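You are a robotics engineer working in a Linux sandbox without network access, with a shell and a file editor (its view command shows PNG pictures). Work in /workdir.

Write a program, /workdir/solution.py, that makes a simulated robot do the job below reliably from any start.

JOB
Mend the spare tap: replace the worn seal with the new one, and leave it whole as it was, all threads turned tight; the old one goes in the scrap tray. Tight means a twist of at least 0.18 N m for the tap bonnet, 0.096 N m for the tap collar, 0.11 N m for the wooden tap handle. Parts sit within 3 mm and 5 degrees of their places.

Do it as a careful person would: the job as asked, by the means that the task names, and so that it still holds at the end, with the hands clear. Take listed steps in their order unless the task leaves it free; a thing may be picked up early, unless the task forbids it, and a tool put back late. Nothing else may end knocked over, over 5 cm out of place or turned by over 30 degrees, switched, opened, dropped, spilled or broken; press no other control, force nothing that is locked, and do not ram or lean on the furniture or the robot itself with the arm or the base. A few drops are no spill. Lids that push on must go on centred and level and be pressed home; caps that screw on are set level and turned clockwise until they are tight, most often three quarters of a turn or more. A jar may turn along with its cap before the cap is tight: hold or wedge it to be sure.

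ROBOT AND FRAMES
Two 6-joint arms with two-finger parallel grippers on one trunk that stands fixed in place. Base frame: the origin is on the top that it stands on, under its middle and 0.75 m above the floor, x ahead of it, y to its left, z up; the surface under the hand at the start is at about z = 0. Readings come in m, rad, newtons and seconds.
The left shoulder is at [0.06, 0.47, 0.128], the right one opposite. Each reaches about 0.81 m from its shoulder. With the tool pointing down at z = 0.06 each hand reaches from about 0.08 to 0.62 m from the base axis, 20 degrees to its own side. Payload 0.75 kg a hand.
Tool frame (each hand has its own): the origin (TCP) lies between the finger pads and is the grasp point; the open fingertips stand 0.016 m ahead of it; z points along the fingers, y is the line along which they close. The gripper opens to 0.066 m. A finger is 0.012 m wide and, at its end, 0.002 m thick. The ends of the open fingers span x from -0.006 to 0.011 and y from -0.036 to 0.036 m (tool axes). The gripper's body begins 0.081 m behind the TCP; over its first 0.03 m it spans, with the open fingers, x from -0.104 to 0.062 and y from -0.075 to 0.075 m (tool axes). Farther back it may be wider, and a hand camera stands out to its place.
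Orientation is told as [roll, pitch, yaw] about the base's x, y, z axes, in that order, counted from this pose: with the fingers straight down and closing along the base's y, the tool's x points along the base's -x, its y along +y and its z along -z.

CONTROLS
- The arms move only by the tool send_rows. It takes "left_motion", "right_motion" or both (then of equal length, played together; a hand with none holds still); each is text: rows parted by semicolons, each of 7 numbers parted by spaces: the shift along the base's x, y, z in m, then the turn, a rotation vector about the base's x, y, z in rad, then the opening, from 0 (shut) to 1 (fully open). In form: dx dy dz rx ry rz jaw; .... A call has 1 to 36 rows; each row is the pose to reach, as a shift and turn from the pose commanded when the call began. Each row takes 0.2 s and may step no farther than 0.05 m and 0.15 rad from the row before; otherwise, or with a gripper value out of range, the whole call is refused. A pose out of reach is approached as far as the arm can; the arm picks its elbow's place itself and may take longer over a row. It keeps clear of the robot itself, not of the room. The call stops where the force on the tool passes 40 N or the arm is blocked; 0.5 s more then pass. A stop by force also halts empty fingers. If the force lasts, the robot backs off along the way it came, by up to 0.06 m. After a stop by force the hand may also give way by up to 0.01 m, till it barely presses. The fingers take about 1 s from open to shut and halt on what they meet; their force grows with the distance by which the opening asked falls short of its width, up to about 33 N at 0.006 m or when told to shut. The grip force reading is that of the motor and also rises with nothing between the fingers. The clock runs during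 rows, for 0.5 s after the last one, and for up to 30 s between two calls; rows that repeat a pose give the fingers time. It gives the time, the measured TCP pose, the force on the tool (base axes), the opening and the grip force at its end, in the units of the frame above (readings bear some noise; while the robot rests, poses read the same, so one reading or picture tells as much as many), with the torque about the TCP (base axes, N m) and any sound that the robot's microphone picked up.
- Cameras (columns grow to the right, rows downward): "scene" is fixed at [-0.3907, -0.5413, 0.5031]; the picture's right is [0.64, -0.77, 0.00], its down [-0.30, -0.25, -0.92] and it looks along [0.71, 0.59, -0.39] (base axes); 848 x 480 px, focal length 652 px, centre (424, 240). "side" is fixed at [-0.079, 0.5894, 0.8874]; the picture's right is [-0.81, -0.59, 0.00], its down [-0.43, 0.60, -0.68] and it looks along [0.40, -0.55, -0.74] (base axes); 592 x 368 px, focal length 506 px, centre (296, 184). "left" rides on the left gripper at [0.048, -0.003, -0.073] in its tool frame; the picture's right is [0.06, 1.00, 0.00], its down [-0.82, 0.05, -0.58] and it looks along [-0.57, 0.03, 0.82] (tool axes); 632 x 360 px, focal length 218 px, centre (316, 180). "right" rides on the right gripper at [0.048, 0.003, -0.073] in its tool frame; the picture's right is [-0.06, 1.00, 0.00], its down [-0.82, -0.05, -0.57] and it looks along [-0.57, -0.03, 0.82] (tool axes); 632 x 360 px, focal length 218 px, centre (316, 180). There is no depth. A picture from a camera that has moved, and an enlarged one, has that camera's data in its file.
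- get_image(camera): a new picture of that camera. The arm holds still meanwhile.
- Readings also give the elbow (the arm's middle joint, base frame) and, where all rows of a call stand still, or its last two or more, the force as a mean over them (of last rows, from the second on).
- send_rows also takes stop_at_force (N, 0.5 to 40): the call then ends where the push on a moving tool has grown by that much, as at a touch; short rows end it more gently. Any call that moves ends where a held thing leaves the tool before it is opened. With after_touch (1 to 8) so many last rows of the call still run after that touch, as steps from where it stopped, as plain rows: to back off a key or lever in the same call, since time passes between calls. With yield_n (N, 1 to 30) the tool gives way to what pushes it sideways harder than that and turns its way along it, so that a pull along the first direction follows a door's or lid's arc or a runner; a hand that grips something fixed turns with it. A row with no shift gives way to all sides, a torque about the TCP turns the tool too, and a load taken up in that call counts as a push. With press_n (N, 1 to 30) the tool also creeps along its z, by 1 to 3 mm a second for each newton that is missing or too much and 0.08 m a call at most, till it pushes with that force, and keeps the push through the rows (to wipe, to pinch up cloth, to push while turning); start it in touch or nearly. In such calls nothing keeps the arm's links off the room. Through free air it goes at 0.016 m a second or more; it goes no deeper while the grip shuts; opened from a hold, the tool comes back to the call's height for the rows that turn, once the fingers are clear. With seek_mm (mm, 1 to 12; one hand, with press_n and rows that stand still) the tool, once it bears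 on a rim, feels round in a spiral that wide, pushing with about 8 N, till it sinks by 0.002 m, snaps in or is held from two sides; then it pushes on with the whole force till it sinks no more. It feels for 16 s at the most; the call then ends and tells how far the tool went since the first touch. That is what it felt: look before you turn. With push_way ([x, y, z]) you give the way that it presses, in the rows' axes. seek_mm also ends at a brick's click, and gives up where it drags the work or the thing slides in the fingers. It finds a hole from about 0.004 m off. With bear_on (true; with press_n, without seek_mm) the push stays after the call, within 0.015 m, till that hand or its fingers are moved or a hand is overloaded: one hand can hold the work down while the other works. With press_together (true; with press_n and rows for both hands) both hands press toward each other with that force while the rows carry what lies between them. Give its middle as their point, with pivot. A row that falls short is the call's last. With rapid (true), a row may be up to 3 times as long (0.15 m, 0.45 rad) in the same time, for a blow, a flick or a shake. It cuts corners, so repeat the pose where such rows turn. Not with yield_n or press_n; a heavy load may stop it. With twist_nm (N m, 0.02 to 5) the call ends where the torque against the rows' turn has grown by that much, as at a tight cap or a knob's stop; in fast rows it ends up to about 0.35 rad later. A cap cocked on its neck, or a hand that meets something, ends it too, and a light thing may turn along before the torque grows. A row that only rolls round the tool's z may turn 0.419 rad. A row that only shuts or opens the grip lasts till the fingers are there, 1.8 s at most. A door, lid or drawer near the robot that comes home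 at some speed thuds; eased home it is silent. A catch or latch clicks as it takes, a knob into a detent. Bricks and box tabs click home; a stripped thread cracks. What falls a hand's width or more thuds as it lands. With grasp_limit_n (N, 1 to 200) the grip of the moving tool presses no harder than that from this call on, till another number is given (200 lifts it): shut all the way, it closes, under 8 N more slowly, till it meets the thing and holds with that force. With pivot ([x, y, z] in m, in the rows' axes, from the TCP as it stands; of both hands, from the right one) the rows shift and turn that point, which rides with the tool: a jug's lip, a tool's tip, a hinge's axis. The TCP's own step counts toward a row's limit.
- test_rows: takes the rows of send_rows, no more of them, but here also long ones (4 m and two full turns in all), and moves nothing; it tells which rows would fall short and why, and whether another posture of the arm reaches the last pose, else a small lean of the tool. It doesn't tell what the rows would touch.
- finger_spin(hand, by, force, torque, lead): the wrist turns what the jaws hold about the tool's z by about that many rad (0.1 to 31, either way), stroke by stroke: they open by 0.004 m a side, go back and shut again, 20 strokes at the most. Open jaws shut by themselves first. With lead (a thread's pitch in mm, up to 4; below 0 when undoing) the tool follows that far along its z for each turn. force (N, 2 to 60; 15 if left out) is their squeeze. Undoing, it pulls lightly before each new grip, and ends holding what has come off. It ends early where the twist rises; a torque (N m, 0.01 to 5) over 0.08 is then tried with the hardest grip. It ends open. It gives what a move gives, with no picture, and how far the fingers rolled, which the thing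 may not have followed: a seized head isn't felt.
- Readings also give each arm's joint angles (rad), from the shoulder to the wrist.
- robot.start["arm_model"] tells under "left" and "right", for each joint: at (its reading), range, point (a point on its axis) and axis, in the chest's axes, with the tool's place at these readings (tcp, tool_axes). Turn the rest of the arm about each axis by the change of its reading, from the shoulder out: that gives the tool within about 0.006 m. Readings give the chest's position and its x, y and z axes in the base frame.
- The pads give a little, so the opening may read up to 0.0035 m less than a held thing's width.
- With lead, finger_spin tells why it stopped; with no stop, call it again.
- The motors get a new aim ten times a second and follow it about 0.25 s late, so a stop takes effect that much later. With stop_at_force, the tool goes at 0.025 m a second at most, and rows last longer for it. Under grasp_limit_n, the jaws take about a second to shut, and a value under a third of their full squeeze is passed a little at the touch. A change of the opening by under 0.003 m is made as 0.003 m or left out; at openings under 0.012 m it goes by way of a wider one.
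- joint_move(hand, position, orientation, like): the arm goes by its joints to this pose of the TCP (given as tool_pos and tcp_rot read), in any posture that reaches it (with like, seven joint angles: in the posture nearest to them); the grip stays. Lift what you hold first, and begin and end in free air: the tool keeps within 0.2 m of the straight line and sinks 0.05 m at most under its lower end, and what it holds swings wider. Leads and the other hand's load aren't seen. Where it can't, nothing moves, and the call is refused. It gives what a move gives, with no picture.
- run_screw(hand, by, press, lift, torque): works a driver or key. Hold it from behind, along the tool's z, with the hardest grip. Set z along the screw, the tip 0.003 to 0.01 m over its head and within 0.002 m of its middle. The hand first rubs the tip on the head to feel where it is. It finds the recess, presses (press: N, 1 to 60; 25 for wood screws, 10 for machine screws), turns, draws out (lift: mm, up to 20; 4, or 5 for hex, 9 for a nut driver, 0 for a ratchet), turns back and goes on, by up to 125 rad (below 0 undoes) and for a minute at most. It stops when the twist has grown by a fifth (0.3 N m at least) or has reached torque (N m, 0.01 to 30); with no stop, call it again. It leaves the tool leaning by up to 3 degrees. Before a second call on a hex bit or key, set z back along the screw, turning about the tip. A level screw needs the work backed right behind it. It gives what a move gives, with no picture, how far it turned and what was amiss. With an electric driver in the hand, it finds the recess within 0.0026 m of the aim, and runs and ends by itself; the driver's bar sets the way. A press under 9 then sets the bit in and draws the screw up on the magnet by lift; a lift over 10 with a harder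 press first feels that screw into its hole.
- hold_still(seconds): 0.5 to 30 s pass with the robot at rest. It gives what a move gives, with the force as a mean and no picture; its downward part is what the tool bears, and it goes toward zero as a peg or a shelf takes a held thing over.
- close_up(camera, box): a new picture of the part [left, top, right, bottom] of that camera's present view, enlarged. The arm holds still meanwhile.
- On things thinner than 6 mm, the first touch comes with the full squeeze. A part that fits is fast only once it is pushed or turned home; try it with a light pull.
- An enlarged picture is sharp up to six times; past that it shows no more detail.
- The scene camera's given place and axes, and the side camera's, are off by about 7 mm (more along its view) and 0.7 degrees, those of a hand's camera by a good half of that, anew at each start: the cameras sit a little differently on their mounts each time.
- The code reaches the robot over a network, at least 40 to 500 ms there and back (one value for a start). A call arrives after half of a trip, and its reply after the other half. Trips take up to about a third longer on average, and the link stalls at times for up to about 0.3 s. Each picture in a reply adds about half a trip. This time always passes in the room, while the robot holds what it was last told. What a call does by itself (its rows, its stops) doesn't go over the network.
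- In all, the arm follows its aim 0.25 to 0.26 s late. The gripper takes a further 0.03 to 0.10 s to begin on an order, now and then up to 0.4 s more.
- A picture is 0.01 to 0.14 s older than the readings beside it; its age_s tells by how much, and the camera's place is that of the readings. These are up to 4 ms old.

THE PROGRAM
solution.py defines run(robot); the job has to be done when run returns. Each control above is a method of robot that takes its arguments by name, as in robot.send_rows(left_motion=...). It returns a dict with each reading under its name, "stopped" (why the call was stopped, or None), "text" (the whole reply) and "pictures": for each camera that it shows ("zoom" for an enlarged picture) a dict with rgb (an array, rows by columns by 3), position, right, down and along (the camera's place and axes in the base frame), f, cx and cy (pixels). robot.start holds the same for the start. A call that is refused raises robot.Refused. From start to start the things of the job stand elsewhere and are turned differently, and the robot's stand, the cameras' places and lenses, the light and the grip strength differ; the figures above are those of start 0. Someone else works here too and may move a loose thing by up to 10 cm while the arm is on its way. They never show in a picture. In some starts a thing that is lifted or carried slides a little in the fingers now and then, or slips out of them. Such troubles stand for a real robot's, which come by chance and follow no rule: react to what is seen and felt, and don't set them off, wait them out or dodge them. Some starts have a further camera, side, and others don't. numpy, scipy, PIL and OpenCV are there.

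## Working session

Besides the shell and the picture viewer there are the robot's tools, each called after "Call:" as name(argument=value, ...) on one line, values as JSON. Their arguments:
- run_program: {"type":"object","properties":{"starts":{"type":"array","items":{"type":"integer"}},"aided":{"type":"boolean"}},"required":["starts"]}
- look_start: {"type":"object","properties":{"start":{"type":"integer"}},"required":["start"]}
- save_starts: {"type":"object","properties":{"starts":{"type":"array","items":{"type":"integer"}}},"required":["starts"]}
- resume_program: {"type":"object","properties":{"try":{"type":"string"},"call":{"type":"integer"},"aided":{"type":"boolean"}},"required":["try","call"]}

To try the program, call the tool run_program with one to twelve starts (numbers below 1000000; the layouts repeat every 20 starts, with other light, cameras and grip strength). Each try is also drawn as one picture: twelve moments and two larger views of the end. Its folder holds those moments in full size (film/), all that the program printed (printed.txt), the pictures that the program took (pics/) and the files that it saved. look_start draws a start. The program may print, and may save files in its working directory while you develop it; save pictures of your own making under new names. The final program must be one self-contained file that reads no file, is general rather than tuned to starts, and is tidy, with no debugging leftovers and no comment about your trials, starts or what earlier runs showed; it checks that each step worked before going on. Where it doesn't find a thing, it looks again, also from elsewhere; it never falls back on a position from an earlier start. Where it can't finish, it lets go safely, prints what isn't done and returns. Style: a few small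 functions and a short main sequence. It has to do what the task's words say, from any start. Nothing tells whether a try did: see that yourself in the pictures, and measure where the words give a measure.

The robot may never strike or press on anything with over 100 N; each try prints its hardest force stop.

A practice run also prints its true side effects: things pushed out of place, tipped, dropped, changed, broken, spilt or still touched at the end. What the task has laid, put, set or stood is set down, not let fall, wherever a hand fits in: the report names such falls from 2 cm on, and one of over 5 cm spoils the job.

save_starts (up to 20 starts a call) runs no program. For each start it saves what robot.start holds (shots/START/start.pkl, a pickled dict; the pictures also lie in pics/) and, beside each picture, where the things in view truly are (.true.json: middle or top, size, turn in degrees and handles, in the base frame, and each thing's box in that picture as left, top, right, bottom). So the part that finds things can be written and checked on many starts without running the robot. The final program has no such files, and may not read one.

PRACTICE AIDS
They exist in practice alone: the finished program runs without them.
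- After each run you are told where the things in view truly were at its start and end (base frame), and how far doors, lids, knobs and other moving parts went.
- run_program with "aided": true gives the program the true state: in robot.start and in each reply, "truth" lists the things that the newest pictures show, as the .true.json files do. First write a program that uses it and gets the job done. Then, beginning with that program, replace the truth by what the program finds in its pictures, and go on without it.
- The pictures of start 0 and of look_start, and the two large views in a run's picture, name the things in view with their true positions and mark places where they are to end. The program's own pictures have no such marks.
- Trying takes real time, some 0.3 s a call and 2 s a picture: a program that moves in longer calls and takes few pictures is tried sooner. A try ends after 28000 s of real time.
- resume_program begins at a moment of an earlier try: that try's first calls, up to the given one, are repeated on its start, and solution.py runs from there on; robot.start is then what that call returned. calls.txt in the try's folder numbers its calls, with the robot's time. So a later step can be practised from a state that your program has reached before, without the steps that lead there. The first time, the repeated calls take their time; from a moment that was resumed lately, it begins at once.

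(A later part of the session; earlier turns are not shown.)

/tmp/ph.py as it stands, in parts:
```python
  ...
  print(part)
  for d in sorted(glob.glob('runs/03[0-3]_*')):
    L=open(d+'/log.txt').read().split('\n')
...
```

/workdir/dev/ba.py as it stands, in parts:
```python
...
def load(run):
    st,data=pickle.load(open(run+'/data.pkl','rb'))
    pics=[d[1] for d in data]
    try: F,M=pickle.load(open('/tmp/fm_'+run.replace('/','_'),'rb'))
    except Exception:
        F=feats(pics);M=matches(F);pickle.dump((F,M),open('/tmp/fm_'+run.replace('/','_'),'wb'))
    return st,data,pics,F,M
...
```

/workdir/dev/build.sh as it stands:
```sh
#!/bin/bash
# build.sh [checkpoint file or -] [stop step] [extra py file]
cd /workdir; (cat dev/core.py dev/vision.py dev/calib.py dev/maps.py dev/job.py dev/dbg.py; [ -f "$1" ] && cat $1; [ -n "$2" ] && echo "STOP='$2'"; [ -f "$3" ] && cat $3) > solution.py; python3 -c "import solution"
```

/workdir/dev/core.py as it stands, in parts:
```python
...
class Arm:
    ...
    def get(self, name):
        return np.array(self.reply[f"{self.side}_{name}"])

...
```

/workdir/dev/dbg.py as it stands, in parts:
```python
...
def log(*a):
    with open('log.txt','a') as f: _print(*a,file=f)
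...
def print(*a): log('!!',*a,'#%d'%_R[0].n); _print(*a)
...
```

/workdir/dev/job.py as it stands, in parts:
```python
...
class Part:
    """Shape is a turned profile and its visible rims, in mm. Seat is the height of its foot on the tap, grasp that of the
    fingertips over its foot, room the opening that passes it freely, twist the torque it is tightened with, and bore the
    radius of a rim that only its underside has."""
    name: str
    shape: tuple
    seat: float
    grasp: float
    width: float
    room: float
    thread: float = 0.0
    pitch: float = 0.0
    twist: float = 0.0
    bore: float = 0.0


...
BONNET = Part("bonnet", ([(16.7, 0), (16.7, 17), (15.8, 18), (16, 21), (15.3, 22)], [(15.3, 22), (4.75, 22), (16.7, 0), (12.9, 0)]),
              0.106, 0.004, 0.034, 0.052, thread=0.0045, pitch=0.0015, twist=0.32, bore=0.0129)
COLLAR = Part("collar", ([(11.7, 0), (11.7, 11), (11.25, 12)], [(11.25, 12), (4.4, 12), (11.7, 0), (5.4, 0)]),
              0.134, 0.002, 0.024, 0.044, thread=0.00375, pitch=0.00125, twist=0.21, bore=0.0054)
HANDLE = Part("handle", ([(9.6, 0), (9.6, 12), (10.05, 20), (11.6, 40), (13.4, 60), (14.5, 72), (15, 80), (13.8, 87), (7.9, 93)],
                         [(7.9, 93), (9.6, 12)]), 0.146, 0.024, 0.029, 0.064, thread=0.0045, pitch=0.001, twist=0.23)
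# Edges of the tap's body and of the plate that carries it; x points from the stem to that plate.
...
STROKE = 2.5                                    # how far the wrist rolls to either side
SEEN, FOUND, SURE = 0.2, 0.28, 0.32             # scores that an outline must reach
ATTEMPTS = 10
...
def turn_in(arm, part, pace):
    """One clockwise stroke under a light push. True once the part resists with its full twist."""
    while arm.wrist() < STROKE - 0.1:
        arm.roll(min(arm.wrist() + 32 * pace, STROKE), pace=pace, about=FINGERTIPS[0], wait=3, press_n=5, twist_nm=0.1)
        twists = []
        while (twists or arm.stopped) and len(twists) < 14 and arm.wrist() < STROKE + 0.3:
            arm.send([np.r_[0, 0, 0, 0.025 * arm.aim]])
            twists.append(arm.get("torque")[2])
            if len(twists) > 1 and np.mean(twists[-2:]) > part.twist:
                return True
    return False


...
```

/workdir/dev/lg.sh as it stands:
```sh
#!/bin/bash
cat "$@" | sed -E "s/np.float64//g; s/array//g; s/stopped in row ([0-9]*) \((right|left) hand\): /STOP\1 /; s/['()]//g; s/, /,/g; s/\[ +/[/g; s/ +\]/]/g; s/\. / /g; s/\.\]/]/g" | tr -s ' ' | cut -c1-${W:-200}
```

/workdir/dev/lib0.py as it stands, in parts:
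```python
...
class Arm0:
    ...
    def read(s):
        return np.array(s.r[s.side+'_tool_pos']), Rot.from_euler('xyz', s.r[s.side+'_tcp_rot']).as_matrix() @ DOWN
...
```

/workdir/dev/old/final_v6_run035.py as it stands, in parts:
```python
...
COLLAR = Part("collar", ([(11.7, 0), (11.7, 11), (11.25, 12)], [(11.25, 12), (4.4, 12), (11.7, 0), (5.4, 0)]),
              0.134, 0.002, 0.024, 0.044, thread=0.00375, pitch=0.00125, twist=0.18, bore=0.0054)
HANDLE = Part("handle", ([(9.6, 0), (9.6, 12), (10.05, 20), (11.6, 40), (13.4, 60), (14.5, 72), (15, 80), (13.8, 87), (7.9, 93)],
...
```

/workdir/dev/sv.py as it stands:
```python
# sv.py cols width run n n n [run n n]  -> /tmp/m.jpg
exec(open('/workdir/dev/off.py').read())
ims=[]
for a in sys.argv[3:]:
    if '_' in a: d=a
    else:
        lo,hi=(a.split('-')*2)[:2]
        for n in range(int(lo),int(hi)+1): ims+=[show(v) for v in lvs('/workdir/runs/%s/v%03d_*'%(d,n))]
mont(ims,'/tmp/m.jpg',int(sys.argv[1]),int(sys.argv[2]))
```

```bash
cd /workdir && sed -i "s/runs\/03\[0-3\]_\*/runs\/036_*/" /tmp/ph.py && python3 /tmp/ph.py | cut -c1-135; grep -A32 "roll<turn_in" runs/036_start214/log.txt | tail -48 | cut -c1-125 | grep -v "settle\|follow" | sed -E 's/<screw_on<mount//; s/ +/ /g' | head -40
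```

```text
bonnet
  036/212 before   78 then   68  143 -146   85  -43  -73  156   70 z 117.0 T [0.18, 0.24, 0.25, 0.37, 0.37]
  036/213 before -172 then -168  -81  -10 -140   92   62  -68 -170 z 117.0 T [-0.05, 0.15, 0.27, 0.29, 0.42]
  036/214 before  161 then  162 -121  -48 -178   53   23 -106  163 z 117.0 T [0.2, 0.26, 0.3, 0.32, 0.4]
  036/215 before   54 then   54  128 -150   87  -41  -71  160   52 z 117.0 T [-0.07, 0.11, 0.27, 0.33, 0.36]
  036/217 before  121 then  121 -165  -92  139   10  -20 -149  121 z 117.0 T [0.02, 0.18, 0.3, 0.33, 0.39]
  036/218 before  132 then  126 -159  -86  142   14  -17 -147  129 z 117.0 T [0.18, 0.3, 0.28, 0.34, 0.38]
  036/219 before  101 then  104  177 -112  119  -10  -40 -168  108 z 117.0 T [0.11, 0.12, 0.28, 0.33, 0.38]
collar
  036/212 before -131 then -140  -72   -1 -131  100   69  -59 -128 -138 z 140.0 T [0.15, 0.17, 0.17, 0.22, 0.25]
  036/213 before   59 then   59  134 -154   75  -54  -83  148   67 z 140.0 T [0.18, 0.21, 0.19, 0.2, 0.23]
  036/214 before   56 then   56  130 -157   73  -58  -86  145   68   58 z 140.0 T [0.18, 0.19, 0.21, 0.21, 0.22]
  036/215 before   22 then   23  102 -178   53  -77 -107  124   29 z 140.0 T [0.2, 0.17, 0.17, 0.22, 0.21]
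  036/218 before   65 then   65  138 -156   73  -58  -88  143   74 z 140.0 T [0.17, 0.17, 0.17, 0.24, 0.21]
  036/219 before   17 then   17   90  163   32  -98 -127  104   28   19 z 140.0 T [0.18, 0.2, 0.18, 0.19, 0.24]
handle
  036/212 before  -79 then  -79    4   73  141 -142   92  -38  -68  162  145 z 193.0 T [0.06, -0.06, 0.06, 0.26, 0.21]
  036/213 before  111 then  107 -179 -109  -36   44  -86  145  120  111 z 193.0 T [0.2, 0.21, 0.24, 0.21, 0.26]
  036/214 before  -97 then  -97  -15   63  137 -150   82  -51  -82  152  131  122 z 193.0 T [0.15, 0.19, 0.19, 0.25, 0.24]
  036/215 before  -39 then  -39   36  111 -169  -96  137    8  -21  -45  -54 z 193.0 T [0.17, 0.19, 0.21, 0.24, 0.24]
  036/218 before  -26 then  -31   43  117 -165  -91  141   13  -16  -25 z 193.0 T [0.21, 0.19, 0.2, 0.23, 0.24]
  036/219 before  -95 then  -94  -20   53  129 -154   76  -58  -87  -97 -106 z 193.0 T [0.17, 0.23, 0.23, 0.22, 0.26]
 . roll<turn_in<screw_on #1314 p [336.5 -15.9 186.5] t [0.8 3.9] gap 20.8 F [-1.6 -2.4 -1.3] T -0.19 q6 0.12 stopped in row 1
 . turn_in #1315 p [336.3 -15.9 186.5] t [0.9 3.9] gap 20.8 F [-0.7 -1.7 -4.5] T -0.02 q6 0.12 
 . turn_in #1316 p [336.4 -15.9 186.5] t [0.9 3.8] gap 20.8 F [-2.2 -2.7 -6. ] T 0.1 q6 0.13 
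 . turn_in #1317 p [336.3 -16.1 186.5] t [0.8 3.6] gap 20.8 F [-2.6 -4.6 -5.9] T 0.16 q6 0.15 
 . turn_in #1318 p [336.4 -16.1 186.4] t [0.9 3.5] gap 20.8 F [0.5 1.9 1.7] T 0.15 q6 0.18 
 . turn_in #1319 p [336.5 -16.1 186.4] t [0.9 3.5] gap 20.8 F [-0.2 -1.7 0.1] T 0.2 q6 0.20 
 . turn_in #1320 p [336.6 -16.2 186.4] t [0.9 3.5] gap 20.8 F [-0.8 -1.8 0. ] T 0.21 q6 0.23 
 . turn_in #1321 p [336.6 -16.3 186.4] t [0.8 3.5] gap 20.8 F [ 0. -0.4 0.8] T 0.2 q6 0.26 
 . turn_in #1322 p [336.7 -16.3 186.3] t [0.8 3.5] gap 20.8 F [ 1.3 -2. 0.2] T 0.22 q6 0.27 
 . turn_in #1323 p [336.8 -16.4 186.3] t [0.9 3.6] gap 20.8 F [-0.4 0. 1. ] T 0.22 q6 0.30 
 . turn_in #1324 p [336.9 -16.4 186.3] t [1. 3.5] gap 20.8 F [ 1.2 -0.5 1.8] T 0.19 q6 0.33 
 . turn_in #1325 p [336.8 -16.7 186.3] t [0.9 3.5] gap 20.8 F [ 0.9 -0.4 1. ] T 0.22 q6 0.35 
 . turn_in #1326 p [336.9 -16.8 186.2] t [1. 3.5] gap 20.8 F [-0.6 -0.5 1.4] T 0.22 q6 0.38 
 . turn_in #1327 p [336.9 -16.8 186.2] t [0.9 3.5] gap 20.8 F [ 0.5 -1.1 1.5] T 0.23 q6 0.39 
 . turn_in #1328 p [337. -16.9 186.2] t [1. 3.5] gap 20.8 F [ 0.2 -1.1 1. ] T 0.22 q6 0.42 
 . roll<turn_in<screw_on #1329 p [334.3 -20.1 175.4] t [1.3 2.6] gap 19.1 F [ 0.7 1.8 12.5] T 0.21 q6 2.50 
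 . grip #1330 p [334.1 -21.2 167.8] t [0.9 1.9] gap 39.0 F [0.1 0.8 2.1] T 0.01 q6 2.53 
 . roll #1331 p [332.9 -21.3 166.8] t [-0.8 2.5] gap 39.0 F [-2.4 -5.3 -0.3] T -0.06 q6 -2.49 
 . grip<clasp<screw_on #1332 p [332.9 -21.4 166.8] t [-0.8 2.4] gap 39.0 F [-2.7 -4.1 0.3] T -0.02 q6 -2.49 
 fit v326 centre [332.8 -17.9 147.3] d [ 0. -0.2 0.6] s 0.70 tool [ 2.8 0.7 40. ] 
 . grip<clasp<screw_on #1338 p [330.4 -19.5 186.9] t [ 0.2 -0.3] gap 21.0 F [2.5 3.3 1.5] T 0.04 q6 -2.46 
 . relax<clasp<screw_on #1339 p [330.4 -19.4 186.9] t [ 0.2 -0.3] gap 21.0 F [-0.3 -0.8 -2.4] T 0.01 q6 -2.46 
 . roll<turn_in<screw_on #1340 p [330.4 -19.4 186.5] t [0.3 0.1] gap 20.8 F [0.3 2.1 3.7] T -0.17 q6 -2.44 stopped in row 6 (
 . turn_in #1341 p [330.3 -19.5 186.4] t [0.4 0.1] gap 20.8 F [3.2 4.8 5.9] T -0.04 q6 -2.44 
 . turn_in #1342 p [330.2 -19.4 186.6] t [0.5 0. ] gap 20.8 F [-1.9 -2.9 -0.8] T 0.18 q6 -2.43 
 . turn_in #1343 p [330.3 -19.3 186.4] t [ 0.5 -0. ] gap 20.8 F [2.6 5. 5.6] T 0.14 q6 -2.40 
 . turn_in #1344 p [330.1 -19.2 186.4] t [ 0.6 -0. ] gap 20.8 F [-0.1 -2.7 0.1] T 0.13 q6 -2.38 
 . turn_in #1345 p [329.9 -19.3 186.5] t [ 0.7 -0.1] gap 20.8 F [-2. -2.4 -0.1] T 0.16 q6 -2.35 
 . turn_in #1346 p [329.7 -19.2 186.1] t [ 0.6 -0.2] gap 20.8 F [2.8 4.3 4.4] T 0.15 q6 -2.33 
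 . turn_in #1347 p [329.6 -19.1 186.1] t [ 0.7 -0.1] gap 20.8 F [1. 2.6 2.1] T 0.19 q6 -2.31 
 . turn_in #1348 p [329.5 -19. 186.2] t [ 0.8 -0.2] gap 20.8 F [0.6 1. 0.1] T 0.19 q6 -2.29 
 . turn_in #1349 p [329.4 -18.9 186.2] t [ 0.7 -0.2] gap 20.8 F [ 0.9 1.7 -0.7] T 0.25 q6 -2.26 
 . turn_in #1350 p [329.3 -18.8 186.2] t [ 0.6 -0.2] gap 20.8 F [-1.8 -4.6 -0.1] T 0.24 q6 -2.24 
 . grip<mount #1351 p [328.4 -19.9 187.7] t [ 0.6 -0.4] gap 42.8 F [-3.4 -5.2 -3.2] T -0.01 q6 -2.24 
 fit v327 mount [333.1 -17.3 147.1] d [-0.9 0.4 0.2] s 0.69 tool [ 4.1 -1.5 40.7] 
 . grip<mount #1353 p [329.1 -19.6 185.2] t [ 0.7 -0.4] gap 63.8 F [0.9 3. 1.6] T 0.02 q6 -2.24 
 truth stand [325, -18, 76] -145.0/0 handle [325, -18, 193] -26.0/0
 . grip<let_go<let_go #1354 p [329. -19.6 185.3] t [ 0.7 -0.4] gap 63.8 F [1. 2.6 1. ] T -0.01 q6 -2.24 
 . roll<rise<travel #1356 p [329.8 -20.2 208.4] t [-0.2 -2.4] gap 63.8 F [-2.3 -4.5 -2.1] T 0.02 q6 -0.01 
== end 1359
```

```bash
cd /workdir && cat > /tmp/gs.py <<'EOF'
import pickle,glob,re,numpy as np
def calls(d):
    out=[]
    with open(d+'/calls.pkl','rb') as f:
        while True:
            try: out.append(pickle.load(f))
            except EOFError: return out
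R=[]
for d in sorted(glob.glob('runs/02[67]_*')+glob.glob('runs/03[1-6]_*')):
    try: C=calls(d)
    except: continue
    g=[r['right_grasp_force'] for n,k,kw,r in C if k=='send_rows' and 0.0195<r['right_finger_gap']<0.0215 and r['right_grasp_force']>12 and 0.17<r['right_tool_pos'][2]<0.2]
    if len(g)<8: continue
    L=open(d+'/log.txt').read(); seg=L.split('== mount_handle')[-1] if '== mount_handle' in L else ''
    t=[float(x) for x in re.findall(r' \. turn_in\S* .* T (\S+) q6',seg)]
    R.append((round(np.median(g),1),d[-12:].replace('_start','/'),len(t),round(np.mean(t[-3:]),2) if t else None))
for r in sorted(R): print(*r,end=' | ')
EOF
python3 /tmp/gs.py
```

```text
26.1 032/123 3 0.16 | 27.0 026/109 0 None | 27.0 027/109 9 0.19 | 27.0 027/117 3 0.17 | 27.0 036/214 24 0.23 | 27.1 036/216 0 None | 27.9 032/138 7 0.21 | 28.0 032/121 5 0.21 | 28.0 032/128 0 None | 28.9 027/112 12 0.21 | 29.0 026/101 5 0.19 | 30.0 026/100 0 None | 30.0 026/102 0 None | 30.0 027/100 10 0.21 | 30.0 027/102 6 0.19 | 30.0 036/215 12 0.23 | 30.0 036/218 9 0.22 | 30.0 036/219 13 0.24 | 30.1 026/108 5 0.21 | 30.1 032/129 0 None | 30.9 032/127 4 0.19 | 31.0 026/106 5 0.2 | 31.0 026/111 8 0.18 | 31.0 031/111 12 0.2 | 31.1 032/122 0 None | 31.9 027/110 6 0.21 | 32.0 027/114 7 0.2 | 32.0 027/115 10 0.21 | 32.8 036/211 0 None | 32.9 032/120 0 None | 32.9 033/156 7 0.2 | 32.9 036/212 3 0.18 | 33.0 026/104 5 0.19 | 33.0 026/105 6 0.2 | 33.0 026/107 4 0.17 | 33.0 027/103 0 None | 33.0 027/113 6 0.2 | 33.0 027/118 8 0.2 | 33.0 032/125 0 None | 33.0 033/140 7 0.2 | 33.0 033/146 17 0.19 | 33.0 033/150 0 None | 33.0 033/152 6 0.2 | 33.0 033/153 8 0.2 | 33.0 033/155 0 None | 33.0 033/157 3 0.16 | 33.0 036/210 8 0.22 | 33.0 036/213 13 0.24 | 33.0 036/217 0 None | 33.1 026/103 0 None | 33.1 027/116 0 None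 | 33.1 031/104 4 0.19 | 33.1 031/119 9 0.21 | 33.1 033/134 13 0.22 | 33.1 033/142 0 None | 
```

```bash
cd /workdir && python3 - <<'EOF'
s=open('dev/job.py').read()
def rep(a,b,cnt=1):
    global s
    assert s.count(a)==cnt,(s.count(a),a)
    s=s.replace(a,b)
rep('twist=0.32,','twist=0.18,'); rep('twist=0.21,','twist=0.096,'); rep('twist=0.23)','twist=0.11)')
rep('twist the torque it is tightened with','twist the torque that counts as tight')
rep('''SEEN, FOUND, SURE =''','''FRICTION = 0.05                                 # what the wrist's own friction adds to the torque reading
SEEN, FOUND, SURE =''')
rep('''    """One clockwise stroke under a light push. True once the part resists with its full twist."""''',
'''    """One clockwise stroke under a light push. True once the part resists with well over its twist, or with
    enough of it while the fingers slip."""''')
rep('''            twists.append(arm.get("torque")[2])
            if len(twists) > 1 and np.mean(twists[-2:]) > part.twist:
                return True
''','''            twists.append((arm.get("torque")[2] - FRICTION) / part.twist)
            if len(twists) > 2 and np.mean(twists[-3:]) > 1.5 or len(twists) == 14 and np.mean(twists[-6:]) > 1.15:
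                return True
''')
open('dev/job.py','w').write(s)
EOF
dev/build.sh - "" ; rm -rf runs/033_*/pics runs/033_*/film runs/036_*/pics
```

```text
(no output)
```

Call:
run_program(starts=[230,231,232,233,234,235,236,237,238,239,254,274], aided=true)

```text
start 230: the program ran to its end; ended at 1188 s after 942 calls; force stops 0; side effects: none; picture: runs/037_start230/film.png
truly, at the start (base frame, m): spare tap stand middle [0.303, -0.091, 0.076], turned -54.0 degrees; new seal middle [0.257, -0.341, 0.027], turned -95.0 degrees; tap bonnet middle [0.303, -0.091, 0.117], turned -54.0 degrees; tap collar middle [0.303, -0.091, 0.14], turned -54.0 degrees; wooden tap handle middle [0.303, -0.091, 0.193], turned -54.0 degrees; tap scrap top [0.354, 0.15, 0.004], turned -93.0 degrees; scrap tray middle [0.354, 0.15, 0.013], turned -93.0 degrees; seal board middle [0.257, -0.341, 0.017], turned -95.0 degrees; spare tap leaflet middle [0.598, -0.002, 0.133], turned -81.0 degrees
truly, at the end (base frame, m): spare tap stand middle [0.303, -0.091, 0.076], turned -54.0 degrees; new seal middle [0.303, -0.092, 0.115], turned 75.0 degrees; friction washer middle [0.303, -0.092, 0.121], turned 92.0 degrees; tap bonnet middle [0.303, -0.091, 0.117], turned 15.0 degrees; tap collar middle [0.303, -0.091, 0.14], turned 17.0 degrees; wooden tap handle middle [0.303, -0.091, 0.193], turned 137.0 degrees; worn seal middle [0.35, 0.147, 0.007], turned -34.0 degrees; tap scrap top [0.354, 0.15, 0.004], turned -93.0 degrees; seal board middle [0.257, -0.341, 0.017], turned -95.0 degrees

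start 231: the program ran to its end; ended at 1400 s after 1159 calls; force stops 0; side effects: none; picture: runs/037_start231/film.png
truly, at the start (base frame, m): spare tap stand middle [0.149, -0.143, 0.076], turned -93.0 degrees; new seal middle [0.161, -0.322, 0.027], turned -63.0 degrees; tap bonnet middle [0.149, -0.143, 0.117], turned -93.0 degrees; tap collar middle [0.149, -0.143, 0.14], turned -93.0 degrees; wooden tap handle middle [0.149, -0.143, 0.193], turned -93.0 degrees; tap scrap top [0.248, 0.179, 0.004], turned -106.0 degrees; seal board middle [0.161, -0.322, 0.017], turned -63.0 degrees; spare tap leaflet middle [0.492, -0.091, 0.133], turned -83.0 degrees; scrap tray middle [0.248, 0.179, 0.013], turned -106.0 degrees
truly, at the end (base frame, m): spare tap stand middle [0.148, -0.143, 0.076], turned -93.0 degrees; new seal middle [0.149, -0.143, 0.115], turned 120.0 degrees; friction washer middle [0.149, -0.143, 0.121], turned 49.0 degrees; tap bonnet middle [0.148, -0.143, 0.117], turned -36.0 degrees; tap collar middle [0.148, -0.143, 0.14], turned 38.0 degrees; wooden tap handle middle [0.148, -0.143, 0.193], turned -52.0 degrees; worn seal middle [0.248, 0.182, 0.007], turned -74.0 degrees; tap scrap top [0.247, 0.179, 0.004], turned -106.0 degrees; seal board middle [0.161, -0.322, 0.017], turned -63.0 degrees; scrap tray middle [0.247, 0.179, 0.013], turned -106.0 degrees
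bonnet: the held thing left the tool
collar: it is not down on its seat

start 232: the program ran to its end; ended at 1227 s after 1072 calls; force stops 0; side effects: none; picture: runs/037_start232/film.png
truly, at the start (base frame, m): spare tap stand middle [0.178, -0.075, 0.076], turned -101.0 degrees; new seal middle [0.143, -0.247, 0.027], turned -118.0 degrees; tap bonnet middle [0.178, -0.075, 0.117], turned -101.0 degrees; tap collar middle [0.178, -0.075, 0.14], turned -101.0 degrees; wooden tap handle middle [0.178, -0.075, 0.193], turned -101.0 degrees; tap scrap top [0.173, 0.117, 0.004], turned -76.0 degrees; spare tap leaflet middle [0.446, 0.074, 0.133], turned -72.0 degrees; scrap tray middle [0.173, 0.117, 0.013], turned -76.0 degrees; seal board middle [0.143, -0.247, 0.017], turned -118.0 degrees
truly, at the end (base frame, m): spare tap stand middle [0.177, -0.076, 0.076], turned -101.0 degrees; new seal middle [0.176, -0.076, 0.115], turned 56.0 degrees; friction washer middle [0.177, -0.076, 0.121], turned 24.0 degrees; tap bonnet middle [0.177, -0.076, 0.117], turned -14.0 degrees; tap collar middle [0.177, -0.076, 0.14], turned -33.0 degrees; wooden tap handle middle [0.177, -0.076, 0.193], turned 168.0 degrees; worn seal middle [0.172, 0.116, 0.007], turned -97.0 degrees; tap scrap top [0.173, 0.117, 0.004], turned -76.0 degrees; seal board middle [0.143, -0.246, 0.017], turned -118.0 degrees
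washer: the held thing left the tool
collar: the held thing left the tool

start 233: the program ran to its end; ended at 1157 s after 982 calls; force stops 0; side effects: none; picture: runs/037_start233/film.png
truly, at the start (base frame, m): spare tap stand middle [0.173, -0.086, 0.076], turned -58.0 degrees; new seal middle [0.177, -0.29, 0.027], turned -108.0 degrees; tap bonnet middle [0.173, -0.086, 0.117], turned -58.0 degrees; tap collar middle [0.173, -0.086, 0.14], turned -58.0 degrees; wooden tap handle middle [0.173, -0.086, 0.193], turned -58.0 degrees; tap scrap top [0.27, 0.178, 0.004], turned -103.0 degrees; spare tap leaflet middle [0.497, -0.128, 0.133], turned -89.0 degrees; scrap tray middle [0.27, 0.178, 0.013], turned -103.0 degrees; seal board middle [0.177, -0.29, 0.017], turned -108.0 degrees
truly, at the end (base frame, m): spare tap stand middle [0.173, -0.087, 0.076], turned -58.0 degrees; new seal middle [0.173, -0.087, 0.115], turned 52.0 degrees; tap bonnet middle [0.173, -0.087, 0.117], turned -2.0 degrees; tap collar middle [0.173, -0.087, 0.14], turned 2.0 degrees; wooden tap handle middle [0.173, -0.087, 0.193], turned 90.0 degrees; worn seal middle [0.268, 0.177, 0.007], turned -36.0 degrees; tap scrap top [0.27, 0.178, 0.004], turned -103.0 degrees; seal board middle [0.179, -0.29, 0.017], turned -108.0 degrees; scrap tray middle [0.27, 0.178, 0.013], turned -103.0 degrees
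washer: not seen where it should be

start 234: the program ran to its end; ended at 1170 s after 964 calls; force stops 0; side effects: none; picture: runs/037_start234/film.png
truly, at the start (base frame, m): spare tap stand middle [0.325, -0.018, 0.076], turned -145.0 degrees; new seal middle [0.298, -0.221, 0.027], turned -77.0 degrees; tap bonnet middle [0.325, -0.018, 0.117], turned -145.0 degrees; tap collar middle [0.325, -0.018, 0.14], turned -145.0 degrees; wooden tap handle middle [0.325, -0.018, 0.193], turned -145.0 degrees; tap scrap top [0.307, 0.22, 0.004], turned -106.0 degrees; scrap tray middle [0.307, 0.22, 0.013], turned -106.0 degrees; seal board middle [0.298, -0.221, 0.017], turned -77.0 degrees; spare tap leaflet middle [0.593, -0.049, 0.133], turned -82.0 degrees
truly, at the end (base frame, m): spare tap stand middle [0.316, -0.018, 0.076], turned -140.0 degrees; new seal middle [0.317, -0.018, 0.115], turned 83.0 degrees; friction washer middle [0.316, -0.018, 0.121], turned 0.0 degrees; tap bonnet middle [0.316, -0.018, 0.117], turned -86.0 degrees; tap collar middle [0.316, -0.018, 0.14], turned -81.0 degrees; wooden tap handle middle [0.316, -0.018, 0.193], turned -7.0 degrees; worn seal middle [0.307, 0.216, 0.007], turned -130.0 degrees; tap scrap top [0.307, 0.22, 0.004], turned -106.0 degrees; seal board middle [0.298, -0.221, 0.017], turned -77.0 degrees; scrap tray middle [0.307, 0.22, 0.013], turned -106.0 degrees

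start 235: the program ran to its end; ended at 1310 s after 1067 calls; force stops 0; side effects: none; picture: runs/037_start235/film.png
truly, at the start (base frame, m): spare tap stand middle [0.171, -0.034, 0.076], turned -70.0 degrees; new seal middle [0.224, -0.272, 0.027], turned -81.0 degrees; tap bonnet middle [0.171, -0.034, 0.117], turned -70.0 degrees; tap collar middle [0.171, -0.034, 0.14], turned -70.0 degrees; wooden tap handle middle [0.171, -0.034, 0.193], turned -70.0 degrees; tap scrap top [0.301, 0.153, 0.004], turned -84.0 degrees; scrap tray middle [0.301, 0.153, 0.013], turned -84.0 degrees; spare tap leaflet middle [0.544, -0.052, 0.133], turned -91.0 degrees; seal board middle [0.224, -0.272, 0.017], turned -81.0 degrees
truly, at the end (base frame, m): spare tap stand middle [0.17, -0.036, 0.076], turned -69.0 degrees; new seal middle [0.17, -0.036, 0.115], turned 87.0 degrees; tap bonnet middle [0.17, -0.036, 0.117], turned 8.0 degrees; tap collar middle [0.17, -0.036, 0.14], turned 4.0 degrees; wooden tap handle middle [0.17, -0.036, 0.193], turned -172.0 degrees; worn seal middle [0.3, 0.153, 0.007], turned -50.0 degrees; tap scrap top [0.301, 0.153, 0.004], turned -84.0 degrees; seal board middle [0.224, -0.272, 0.017], turned -81.0 degrees; scrap tray middle [0.301, 0.153, 0.013], turned -84.0 degrees
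washer: the held thing left the tool

start 236: the program ran to its end; ended at 1177 s after 912 calls; force stops 0; side effects: none; picture: runs/037_start236/film.png
truly, at the start (base frame, m): spare tap stand middle [0.248, -0.088, 0.076], turned -63.0 degrees; new seal middle [0.203, -0.287, 0.027], turned -80.0 degrees; tap bonnet middle [0.248, -0.088, 0.117], turned -63.0 degrees; tap collar middle [0.248, -0.088, 0.14], turned -63.0 degrees; wooden tap handle middle [0.248, -0.088, 0.193], turned -63.0 degrees; tap scrap top [0.288, 0.144, 0.004], turned -79.0 degrees; scrap tray middle [0.288, 0.144, 0.013], turned -79.0 degrees; seal board middle [0.203, -0.287, 0.017], turned -80.0 degrees; spare tap leaflet middle [0.542, -0.028, 0.133], turned -97.0 degrees
truly, at the end (base frame, m): spare tap stand middle [0.248, -0.088, 0.076], turned -63.0 degrees; new seal middle [0.248, -0.088, 0.115], turned 77.0 degrees; tap bonnet middle [0.248, -0.088, 0.117], turned -11.0 degrees; tap collar middle [0.248, -0.088, 0.14], turned -9.0 degrees; wooden tap handle middle [0.248, -0.088, 0.193], turned -158.0 degrees; worn seal middle [0.288, 0.14, 0.007], turned -48.0 degrees; tap scrap top [0.288, 0.144, 0.004], turned -79.0 degrees; seal board middle [0.203, -0.287, 0.017], turned -80.0 degrees

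start 237: the program ran to its end; ended at 1329 s after 1010 calls; force stops 0; side effects: none; picture: runs/037_start237/film.png
truly, at the start (base frame, m): spare tap stand middle [0.18, -0.02, 0.076], turned -121.0 degrees; new seal middle [0.11, -0.303, 0.027], turned -101.0 degrees; tap bonnet middle [0.18, -0.02, 0.117], turned -121.0 degrees; tap collar middle [0.18, -0.02, 0.14], turned -121.0 degrees; wooden tap handle middle [0.18, -0.02, 0.193], turned -121.0 degrees; tap scrap top [0.198, 0.193, 0.004], turned -87.0 degrees; spare tap leaflet middle [0.448, 0.051, 0.133], turned -79.0 degrees; scrap tray middle [0.198, 0.193, 0.013], turned -87.0 degrees; seal board middle [0.11, -0.303, 0.017], turned -101.0 degrees
truly, at the end (base frame, m): spare tap stand middle [0.179, -0.02, 0.076], turned -120.0 degrees; friction washer middle [0.179, -0.02, 0.121], turned 25.0 degrees; tap bonnet middle [0.179, -0.02, 0.117], turned -74.0 degrees; tap collar middle [0.179, -0.02, 0.14], turned -141.0 degrees; wooden tap handle middle [0.179, -0.02, 0.193], turned 51.0 degrees; worn seal middle [0.199, 0.19, 0.007], turned -107.0 degrees; tap scrap top [0.198, 0.193, 0.004], turned -87.0 degrees; seal board middle [0.11, -0.302, 0.017], turned -101.0 degrees; scrap tray middle [0.198, 0.193, 0.013], turned -87.0 degrees
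collar: the held thing left the tool

start 238: the program ran to its end; ended at 3142 s after 1160 calls; force stops 0; side effects: none; picture: runs/037_start238/film.png
truly, at the start (base frame, m): spare tap stand middle [0.243, -0.142, 0.076], turned -69.0 degrees; new seal middle [0.269, -0.361, 0.027], turned -86.0 degrees; tap bonnet middle [0.243, -0.142, 0.117], turned -69.0 degrees; tap collar middle [0.243, -0.142, 0.14], turned -69.0 degrees; wooden tap handle middle [0.243, -0.142, 0.193], turned -69.0 degrees; tap scrap top [0.347, 0.106, 0.004], turned -63.0 degrees; seal board middle [0.269, -0.361, 0.017], turned -86.0 degrees; spare tap leaflet middle [0.591, -0.113, 0.133], turned -78.0 degrees
truly, at the end (base frame, m): spare tap stand middle [0.241, -0.144, 0.076], turned -68.0 degrees; new seal middle [0.269, -0.361, 0.027], turned -86.0 degrees; friction washer middle [0.38, -0.358, 0.009], turned -112.0 degrees; tap bonnet middle [0.341, -0.545, 0.011], turned 129.0 degrees; tap collar middle [0.334, -0.474, 0.006], turned 142.0 degrees; wooden tap handle middle [0.494, -0.472, 0.047], turned -11.0 degrees; worn seal middle [0.379, -0.359, 0.003], turned -111.0 degrees; tap scrap top [0.347, 0.106, 0.004], turned -63.0 degrees; seal board middle [0.269, -0.361, 0.017], turned -86.0 degrees
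worn seal: something is in the way
worn seal: the hand cannot get there
worn seal: not seen where it should be
worn seal: something is in the way
worn seal: not seen where it should be
worn seal: not seen where it should be
worn seal: not seen where it should be
worn seal: something is in the way
worn seal: not seen where it should be
worn seal: not seen where it should be
Not done: scrap the worn seal; mount the new seal; mount the washer; mount the bonnet; mount the collar; mount the handle

start 239: the program ran to its end; ended at 1281 s after 1005 calls; force stops 0; side effects: none; picture: runs/037_start239/film.png
truly, at the start (base frame, m): spare tap stand middle [0.346, -0.071, 0.076], turned -36.0 degrees; new seal middle [0.293, -0.306, 0.027], turned -82.0 degrees; tap bonnet middle [0.346, -0.071, 0.117], turned -36.0 degrees; tap collar middle [0.346, -0.071, 0.14], turned -36.0 degrees; wooden tap handle middle [0.346, -0.071, 0.193], turned -36.0 degrees; tap scrap top [0.318, 0.133, 0.004], turned -100.0 degrees; scrap tray middle [0.318, 0.133, 0.013], turned -100.0 degrees; seal board middle [0.293, -0.306, 0.017], turned -82.0 degrees; spare tap leaflet middle [0.597, -0.063, 0.133], turned -84.0 degrees
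truly, at the end (base frame, m): spare tap stand middle [0.346, -0.071, 0.076], turned -36.0 degrees; new seal middle [0.346, -0.071, 0.115], turned 80.0 degrees; tap bonnet middle [0.346, -0.071, 0.117], turned 13.0 degrees; tap collar middle [0.346, -0.071, 0.14], turned 58.0 degrees; wooden tap handle middle [0.346, -0.071, 0.193], turned -133.0 degrees; worn seal middle [0.314, 0.133, 0.007], turned -13.0 degrees; tap scrap top [0.318, 0.133, 0.004], turned -100.0 degrees; seal board middle [0.293, -0.306, 0.017], turned -82.0 degrees
collar: not seen where it should be

start 254: the program ran to its end; ended at 1456 s after 1161 calls; force stops 1, the hardest at 40 N; side effects: none; picture: runs/037_start254/film.png
truly, at the start (base frame, m): spare tap stand middle [0.325, -0.018, 0.076], turned -145.0 degrees; new seal middle [0.298, -0.221, 0.027], turned -77.0 degrees; tap bonnet middle [0.325, -0.018, 0.117], turned -145.0 degrees; tap collar middle [0.325, -0.018, 0.14], turned -145.0 degrees; wooden tap handle middle [0.325, -0.018, 0.193], turned -145.0 degrees; tap scrap top [0.307, 0.22, 0.004], turned -106.0 degrees; scrap tray middle [0.307, 0.22, 0.013], turned -106.0 degrees; seal board middle [0.298, -0.221, 0.017], turned -77.0 degrees; spare tap leaflet middle [0.593, -0.049, 0.133], turned -82.0 degrees
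truly, at the end (base frame, m): spare tap stand middle [0.318, -0.018, 0.076], turned -141.0 degrees; new seal middle [0.318, -0.018, 0.115], turned 87.0 degrees; friction washer middle [0.319, -0.017, 0.121], turned 20.0 degrees; tap bonnet middle [0.318, -0.018, 0.117], turned -17.0 degrees; tap collar middle [0.318, -0.018, 0.14], turned -86.0 degrees; wooden tap handle middle [0.318, -0.018, 0.193], turned 92.0 degrees; worn seal middle [0.307, 0.219, 0.007], turned -129.0 degrees; tap scrap top [0.306, 0.22, 0.004], turned -106.0 degrees; seal board middle [0.299, -0.22, 0.017], turned -76.0 degrees; scrap tray middle [0.306, 0.22, 0.013], turned -106.0 degrees
bonnet: the force on the tool passed its limit at 40 N (the readings are from after the stop)
bonnet: not seen where it should be

start 274: the program ran to its end; ended at 1460 s after 1034 calls; force stops 0; side effects: none; picture: runs/037_start274/film.png
truly, at the start (base frame, m): spare tap stand middle [0.325, -0.018, 0.076], turned -145.0 degrees; new seal middle [0.298, -0.221, 0.027], turned -76.0 degrees; tap bonnet middle [0.325, -0.018, 0.117], turned -145.0 degrees; tap collar middle [0.325, -0.018, 0.14], turned -145.0 degrees; wooden tap handle middle [0.325, -0.018, 0.193], turned -145.0 degrees; tap scrap top [0.306, 0.22, 0.004], turned -106.0 degrees; scrap tray middle [0.306, 0.22, 0.013], turned -106.0 degrees; seal board middle [0.298, -0.221, 0.017], turned -76.0 degrees; spare tap leaflet middle [0.593, -0.049, 0.133], turned -82.0 degrees
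truly, at the end (base frame, m): spare tap stand middle [0.32, -0.021, 0.076], turned -145.0 degrees; new seal middle [0.319, -0.021, 0.115], turned 80.0 degrees; tap bonnet middle [0.32, -0.021, 0.117], turned -54.0 degrees; tap collar middle [0.32, -0.021, 0.14], turned -119.0 degrees; wooden tap handle middle [0.32, -0.021, 0.193], turned 97.0 degrees; worn seal middle [0.305, 0.218, 0.007], turned -117.0 degrees; tap scrap top [0.307, 0.22, 0.004], turned -106.0 degrees; seal board middle [0.298, -0.221, 0.017], turned -76.0 degrees; scrap tray middle [0.307, 0.22, 0.013], turned -106.0 degrees
washer: not seen where it should be
```

```bash
cd /workdir; W=160 dev/lg.sh runs/037_start238/log.txt | awk '/^== park_washer/{f=1} /^== scrap/{exit} f' | grep -v "follow" | cut -c1-135 | awk '/slide<lift/{n++; if(n>3) next} {print}'; grep -E "stock|picked" runs/037_start238/log.txt | head -5 | cut -c1-150; grep "fit.*centre" runs/037_start238/log.txt | head -22 | awk '{print $3,$4,$5,$6,$7}' | tr '\n' ' '
```

```text
== park_washer call 303 t 382.9
 grip<inspect<approach #306 p [347.5 -542.7 199.6] t [-1.6 0.9] gap 41.8 F [0.4 0.9 -1.2] T 0.02 q6 -0.06 
 fit v041 inspect [246.3 -139.6 3.2] d [-1.3 -0.4 3] s 0.63 tool [-12.2 -45.8 201.2] 
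 fit v042 inspect [246.4 -140.3 121.2] d [0.1 -0.7 -0] s 0.62 tool [-11.5 -45.9 83.1] 
 inspect<approach<pick #313 p [248 -137 187.2] t [-0.2 -0.2] gap 41.8 F [-0.9 -3.7 -1] T -0.03 q6 -0.03 
 fit v044 inspect [247 -140.1 119.8] d [0.6 0.2 -1.4] s 0.51 tool [3.4 -0.9 66.9] 
 approach<pick<pick #315 p [250.5 -133.6 141.6] t [0.4 0.8] gap 41.8 F [-0.5 0.5 1.8] T -0.03 q6 -0.04 
 grip<clasp<pick #316 p [251.5 -134.2 141] t [0.7 0.7] gap 32.8 F [1 -0.4 0.7] T -0.01 q6 -0.03 
 settle<centre<clasp #317 p [249.8 -136.2 137.6] t [0.3 0.2] gap 32.8 F [1.2 1.9 1.6] T -0.01 q6 -0.04 
 settle<centre<clasp #318 p [248.9 -137.2 135.8] t [0.2 0.1] gap 32.8 F [1.6 2.7 1.7] T -0.01 q6 -0.04 
 fit v045 centre [247.2 -140.5 119.8] d [0.2 -0.4 0] s 0.53 tool [4.1 0 15.5] 
 grip<clasp<pick #320 p [249 -137.4 134.9] t [0.1 0.1] gap 22.0 F [2 2.6 3.5] T 0.0 q6 -0.04 
 relax<clasp<pick #321 p [249 -137.4 135] t [0.1 0.1] gap 22.0 F [0.7 0.7 -0.5] T 0.0 q6 -0.04 
 slide<lift_off<pick #322 p [248.5 -137.2 138.2] t [-0 -0.1] gap 22.0 F [0.3 -0.9 -3.3] T -0.02 q6 -0.04 
 slide<lift_off<pick #323 p [248.7 -137.3 140.9] t [-0.2 -0.2] gap 22.0 F [-0.5 0.8 -1.7] T -0.02 q6 -0.04 
 slide<lift_off<pick #324 p [248.9 -137.2 141.7] t [-0.2 -0.1] gap 22.0 F [-0.5 0 -3] T 0.0 q6 -0.04 
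 picked stand [243,-142,76] -69.0/0 washer [244,-143,161] -71.0/1
 fit v046 in_hand [386.4 -355.3 38.2] d [0.9 0.3 -0.4] s 0.71 tool [2.9 -0.2 15.2] 
 settle<set_down<park #346 p [389.2 -354.5 31.9] t [-0.2 -0.1] gap 22.0 F [0.8 0.4 2.5] T -0.03 q6 -0.04 
 settle<set_down<park #347 p [388.9 -354.5 28.4] t [0.6 0.2] gap 22.0 F [1.4 0.5 -0.5] T 0.01 q6 -0.04 
 touch_down<set_down<park #348 p [389.3 -354.5 24.8] t [1 0.2] gap 22.0 F [-0.6 0.3 -0.6] T -0.02 q6 -0.04 STOP6 the force on the tool 
 touch_down<set_down<park #349 p [388.2 -354.8 24.6] t [0.7 0.1] gap 22.0 F [-0.7 0.3 -0.6] T -0.02 q6 -0.04 STOP4 the force on the too
 grip<set_down<park #350 p [387.8 -355.1 24.6] t [0.5 0.3] gap 36.0 F [0.5 1.2 -0.5] T 0.06 q6 -0.04 
 grip<set_down<park #351 p [386.7 -355.6 24.8] t [0.3 0.2] gap 42.0 F [-2.3 0.5 0.2] T 0.01 q6 -0.04 
 fit v047 set_down [386 -355.5 8] d [0.1 0.3 8] s 0.71 tool [0.9 -0.1 16.1] 
 truth stand [243,-142,76] -69.0/0 washer [380,-358,9] -112.0/0
 grip<let_go<let_go #353 p [386.8 -355.6 24.8] t [0.3 0.1] gap 42.0 F [-1.5 0.1 -0.7] T 0.0 q6 -0.04 
 . grip<sweep<take_stock #7 p [ 285.  -471.7  321.9] t [ 0.2 -0.1] gap 66.1 F [ 2.1 -0.1  2.1] T -0.01 q6 -0.00 
 . sweep<take_stock<take_stock #8 p [ 320.6 -225.3  316.9] t [ 0.2 -0.6] gap 66.1 F [-3.1 -3.  -3.6] T 0.0 q6 0.76 
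 . sweep<take_stock<take_stock #10 p [ 340.1 -352.2  330.3] t [13.4 24.6] gap 66.1 F [ 2.7 -0.7  2.7] T 0.0 q6 -0.12 
 . sweep<take_stock<take_stock #12 p [ 211.3 -373.6  315.2] t [25.6  5.5] gap 66.1 F [0.7 1.2 2.3] T 0.05 q6 1.42 
 . sweep<take_stock<take_stock #14 p [ 142.  -313.   335.2] t [ 0.3 16.3] gap 66.1 F [-0.8 -1.  -3.5] T -0.02 q6 1.16 
centre [ 245.5 -139.7 147. centre [ 245.5 -139.8 147. centre [ 245.5 -139.7 147.9] centre [ 245.4 -139.7 148.6] centre [ 245.3 -139.7 149.5] centre [ 245.5 -139.9 150.2] centre [ 245.5 -139.8 151.1] centre [ 246.4 -139.5 135.5] centre [ 246.4 -139.4 136.7] centre [ 246.3 -139.7 137.4] centre [ 246.4 -139.8 138. centre [ 246.6 -139.7 106.8] centre [ 246.7 -139.9 106.9] centre [ 246.5 -140. 108. centre [ 246.5 -140. 109.2] centre [ 246.2 -140. 110.1] centre [ 247.2 -140.5 119.8] centre [ 235. -149.6 107.4] centre [ 235. -150.1 107.4] 
```

```bash
cd /workdir && cat > /tmp/wg.py <<'EOF'
import glob,re,numpy as np
def num(s): return np.array([float(x) for x in re.findall(r'-?[\d.]+',s)])
for step in ('park_washer','scrap_seal'):
  out=[]
  for d in sorted(glob.glob('runs/02[6-9]_*')+glob.glob('runs/03[0-7]_*')):
    try: T=open(d+'/log.txt').read()
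    except: continue
    if '== '+step not in T: continue
    lev=[]
    for st,seat in (('park_collar',134),('park_bonnet',106)):
        m=re.search(r'fit v\d+ centre \[(.*?)\]',T.split('== '+st)[1]) if '== '+st in T else None
        lev.append(num(m[1])[2]-seat if m else np.nan)
    seg=T.split('== '+step)[1].split('\n==')[0]
    seg=seg.split('picked')[0].split('!!')[0]
    f=re.findall(r'fit v\d+ centre \[(.*?)\]',seg); g=re.findall(r'relax<clasp\S* #\d+ p \[(.*?)\] t \[(.*?)\] gap (\S+)',seg)
    ih=re.search(r'fit v\d+ in_hand .* s (\S+) tool \[(.*?)\]',T.split('== '+step)[1].split('\n==')[0])
    if not f or not g: continue
    z=num(f[-1])[2]; p=num(g[-1][0]); t=np.hypot(*num(g[-1][1]))
    if step=='park_washer': out.append((p[2]-16-118-lev[1],d[-12:].replace('_start','/'),'seen-lev %.1f'%(z-118-lev[1]),'tips-seen %.1f'%(p[2]-16-z),'gap',g[-1][2],'inhand %.1f'%(num(ih[2])[2]-16) if ih else ''))
  out=[o for o in out if o[0]==o[0]]
  if out:
    out.sort()
    for o in out[:7]+out[-5:]: print('%.1f'%o[0],*o[1:])
    a=np.array([[o[0],float(o[2].split()[1]),float(o[3].split()[1]),float(o[5]),float(o[6].split()[1]) if o[6] else np.nan] for o in out]); print(len(a),'mean',np.nanmean(a,0).round(2),'sd',np.nanstd(a,0).round(2)); print(np.sort(a[:,3])); print(np.sort(a[:,4]))
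EOF
python3 /tmp/wg.py; python3 dev/sv.py 3 430 037_start238 45 46 47
```

```text
0.2 037/238 seen-lev 1.0 tips-seen -0.8 gap 22.0 inhand -0.8
0.5 032/128 seen-lev 1.1 tips-seen -0.6 gap 21.4 inhand 0.2
1.2 033/150 seen-lev 0.3 tips-seen 0.9 gap 21.1 inhand 1.9
1.4 027/115 seen-lev 0.6 tips-seen 0.8 gap 21.1 inhand 3.1
1.7 036/210 seen-lev 0.4 tips-seen 1.3 gap 21.0 inhand 1.3
1.7 037/233 seen-lev 1.2 tips-seen 0.5 gap 21.5 inhand 1.9
1.7 033/153 seen-lev 0.8 tips-seen 0.9 gap 21.6 inhand 1.4
4.3 031/119 seen-lev 0.7 tips-seen 3.6 gap 21.8 inhand 1.4
5.1 026/109 seen-lev 2.0 tips-seen 3.1 gap 21.0 inhand 1.2
5.1 027/102 seen-lev 2.2 tips-seen 2.9 gap 21.6 inhand 3.9
5.3 026/106 seen-lev 2.0 tips-seen 3.3 gap 21.4 inhand 3.8
5.8 027/113 seen-lev 2.5 tips-seen 3.3 gap 21.0 inhand 4.0
61 mean [ 2.78  1.22  1.56 21.43  1.98] sd [1.04 0.5  0.88 0.32 1.15]
[20.9 21.  21.  21.  21.  21.  21.  21.  21.  21.  21.  21.1 21.1 21.1
 21.1 21.1 21.1 21.1 21.1 21.2 21.2 21.3 21.3 21.4 21.4 21.4 21.4 21.4
 21.4 21.4 21.5 21.5 21.5 21.6 21.6 21.6 21.6 21.6 21.6 21.6 21.6 21.6
 21.7 21.7 21.7 21.7 21.7 21.7 21.8 21.8 21.8 21.8 21.8 21.8 21.8 21.8
 21.8 21.8 21.9 22.  22. ]
[-1.6 -0.8  0.1  0.2  0.4  0.5  0.5  0.8  1.   1.1  1.2  1.2  1.2  1.3
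  1.4  1.4  1.4  1.4  1.5  1.5  1.7  1.7  1.7  1.7  1.7  1.7  1.8  1.9
  1.9  1.9  1.9  2.   2.1  2.1  2.1  2.1  2.2  2.2  2.2  2.3  2.4  2.4
  2.5  2.6  2.7  2.7  2.8  2.8  3.   3.1  3.2  3.3  3.4  3.5  3.5  3.8
  3.9  4.   4.   4.4  nan]
```

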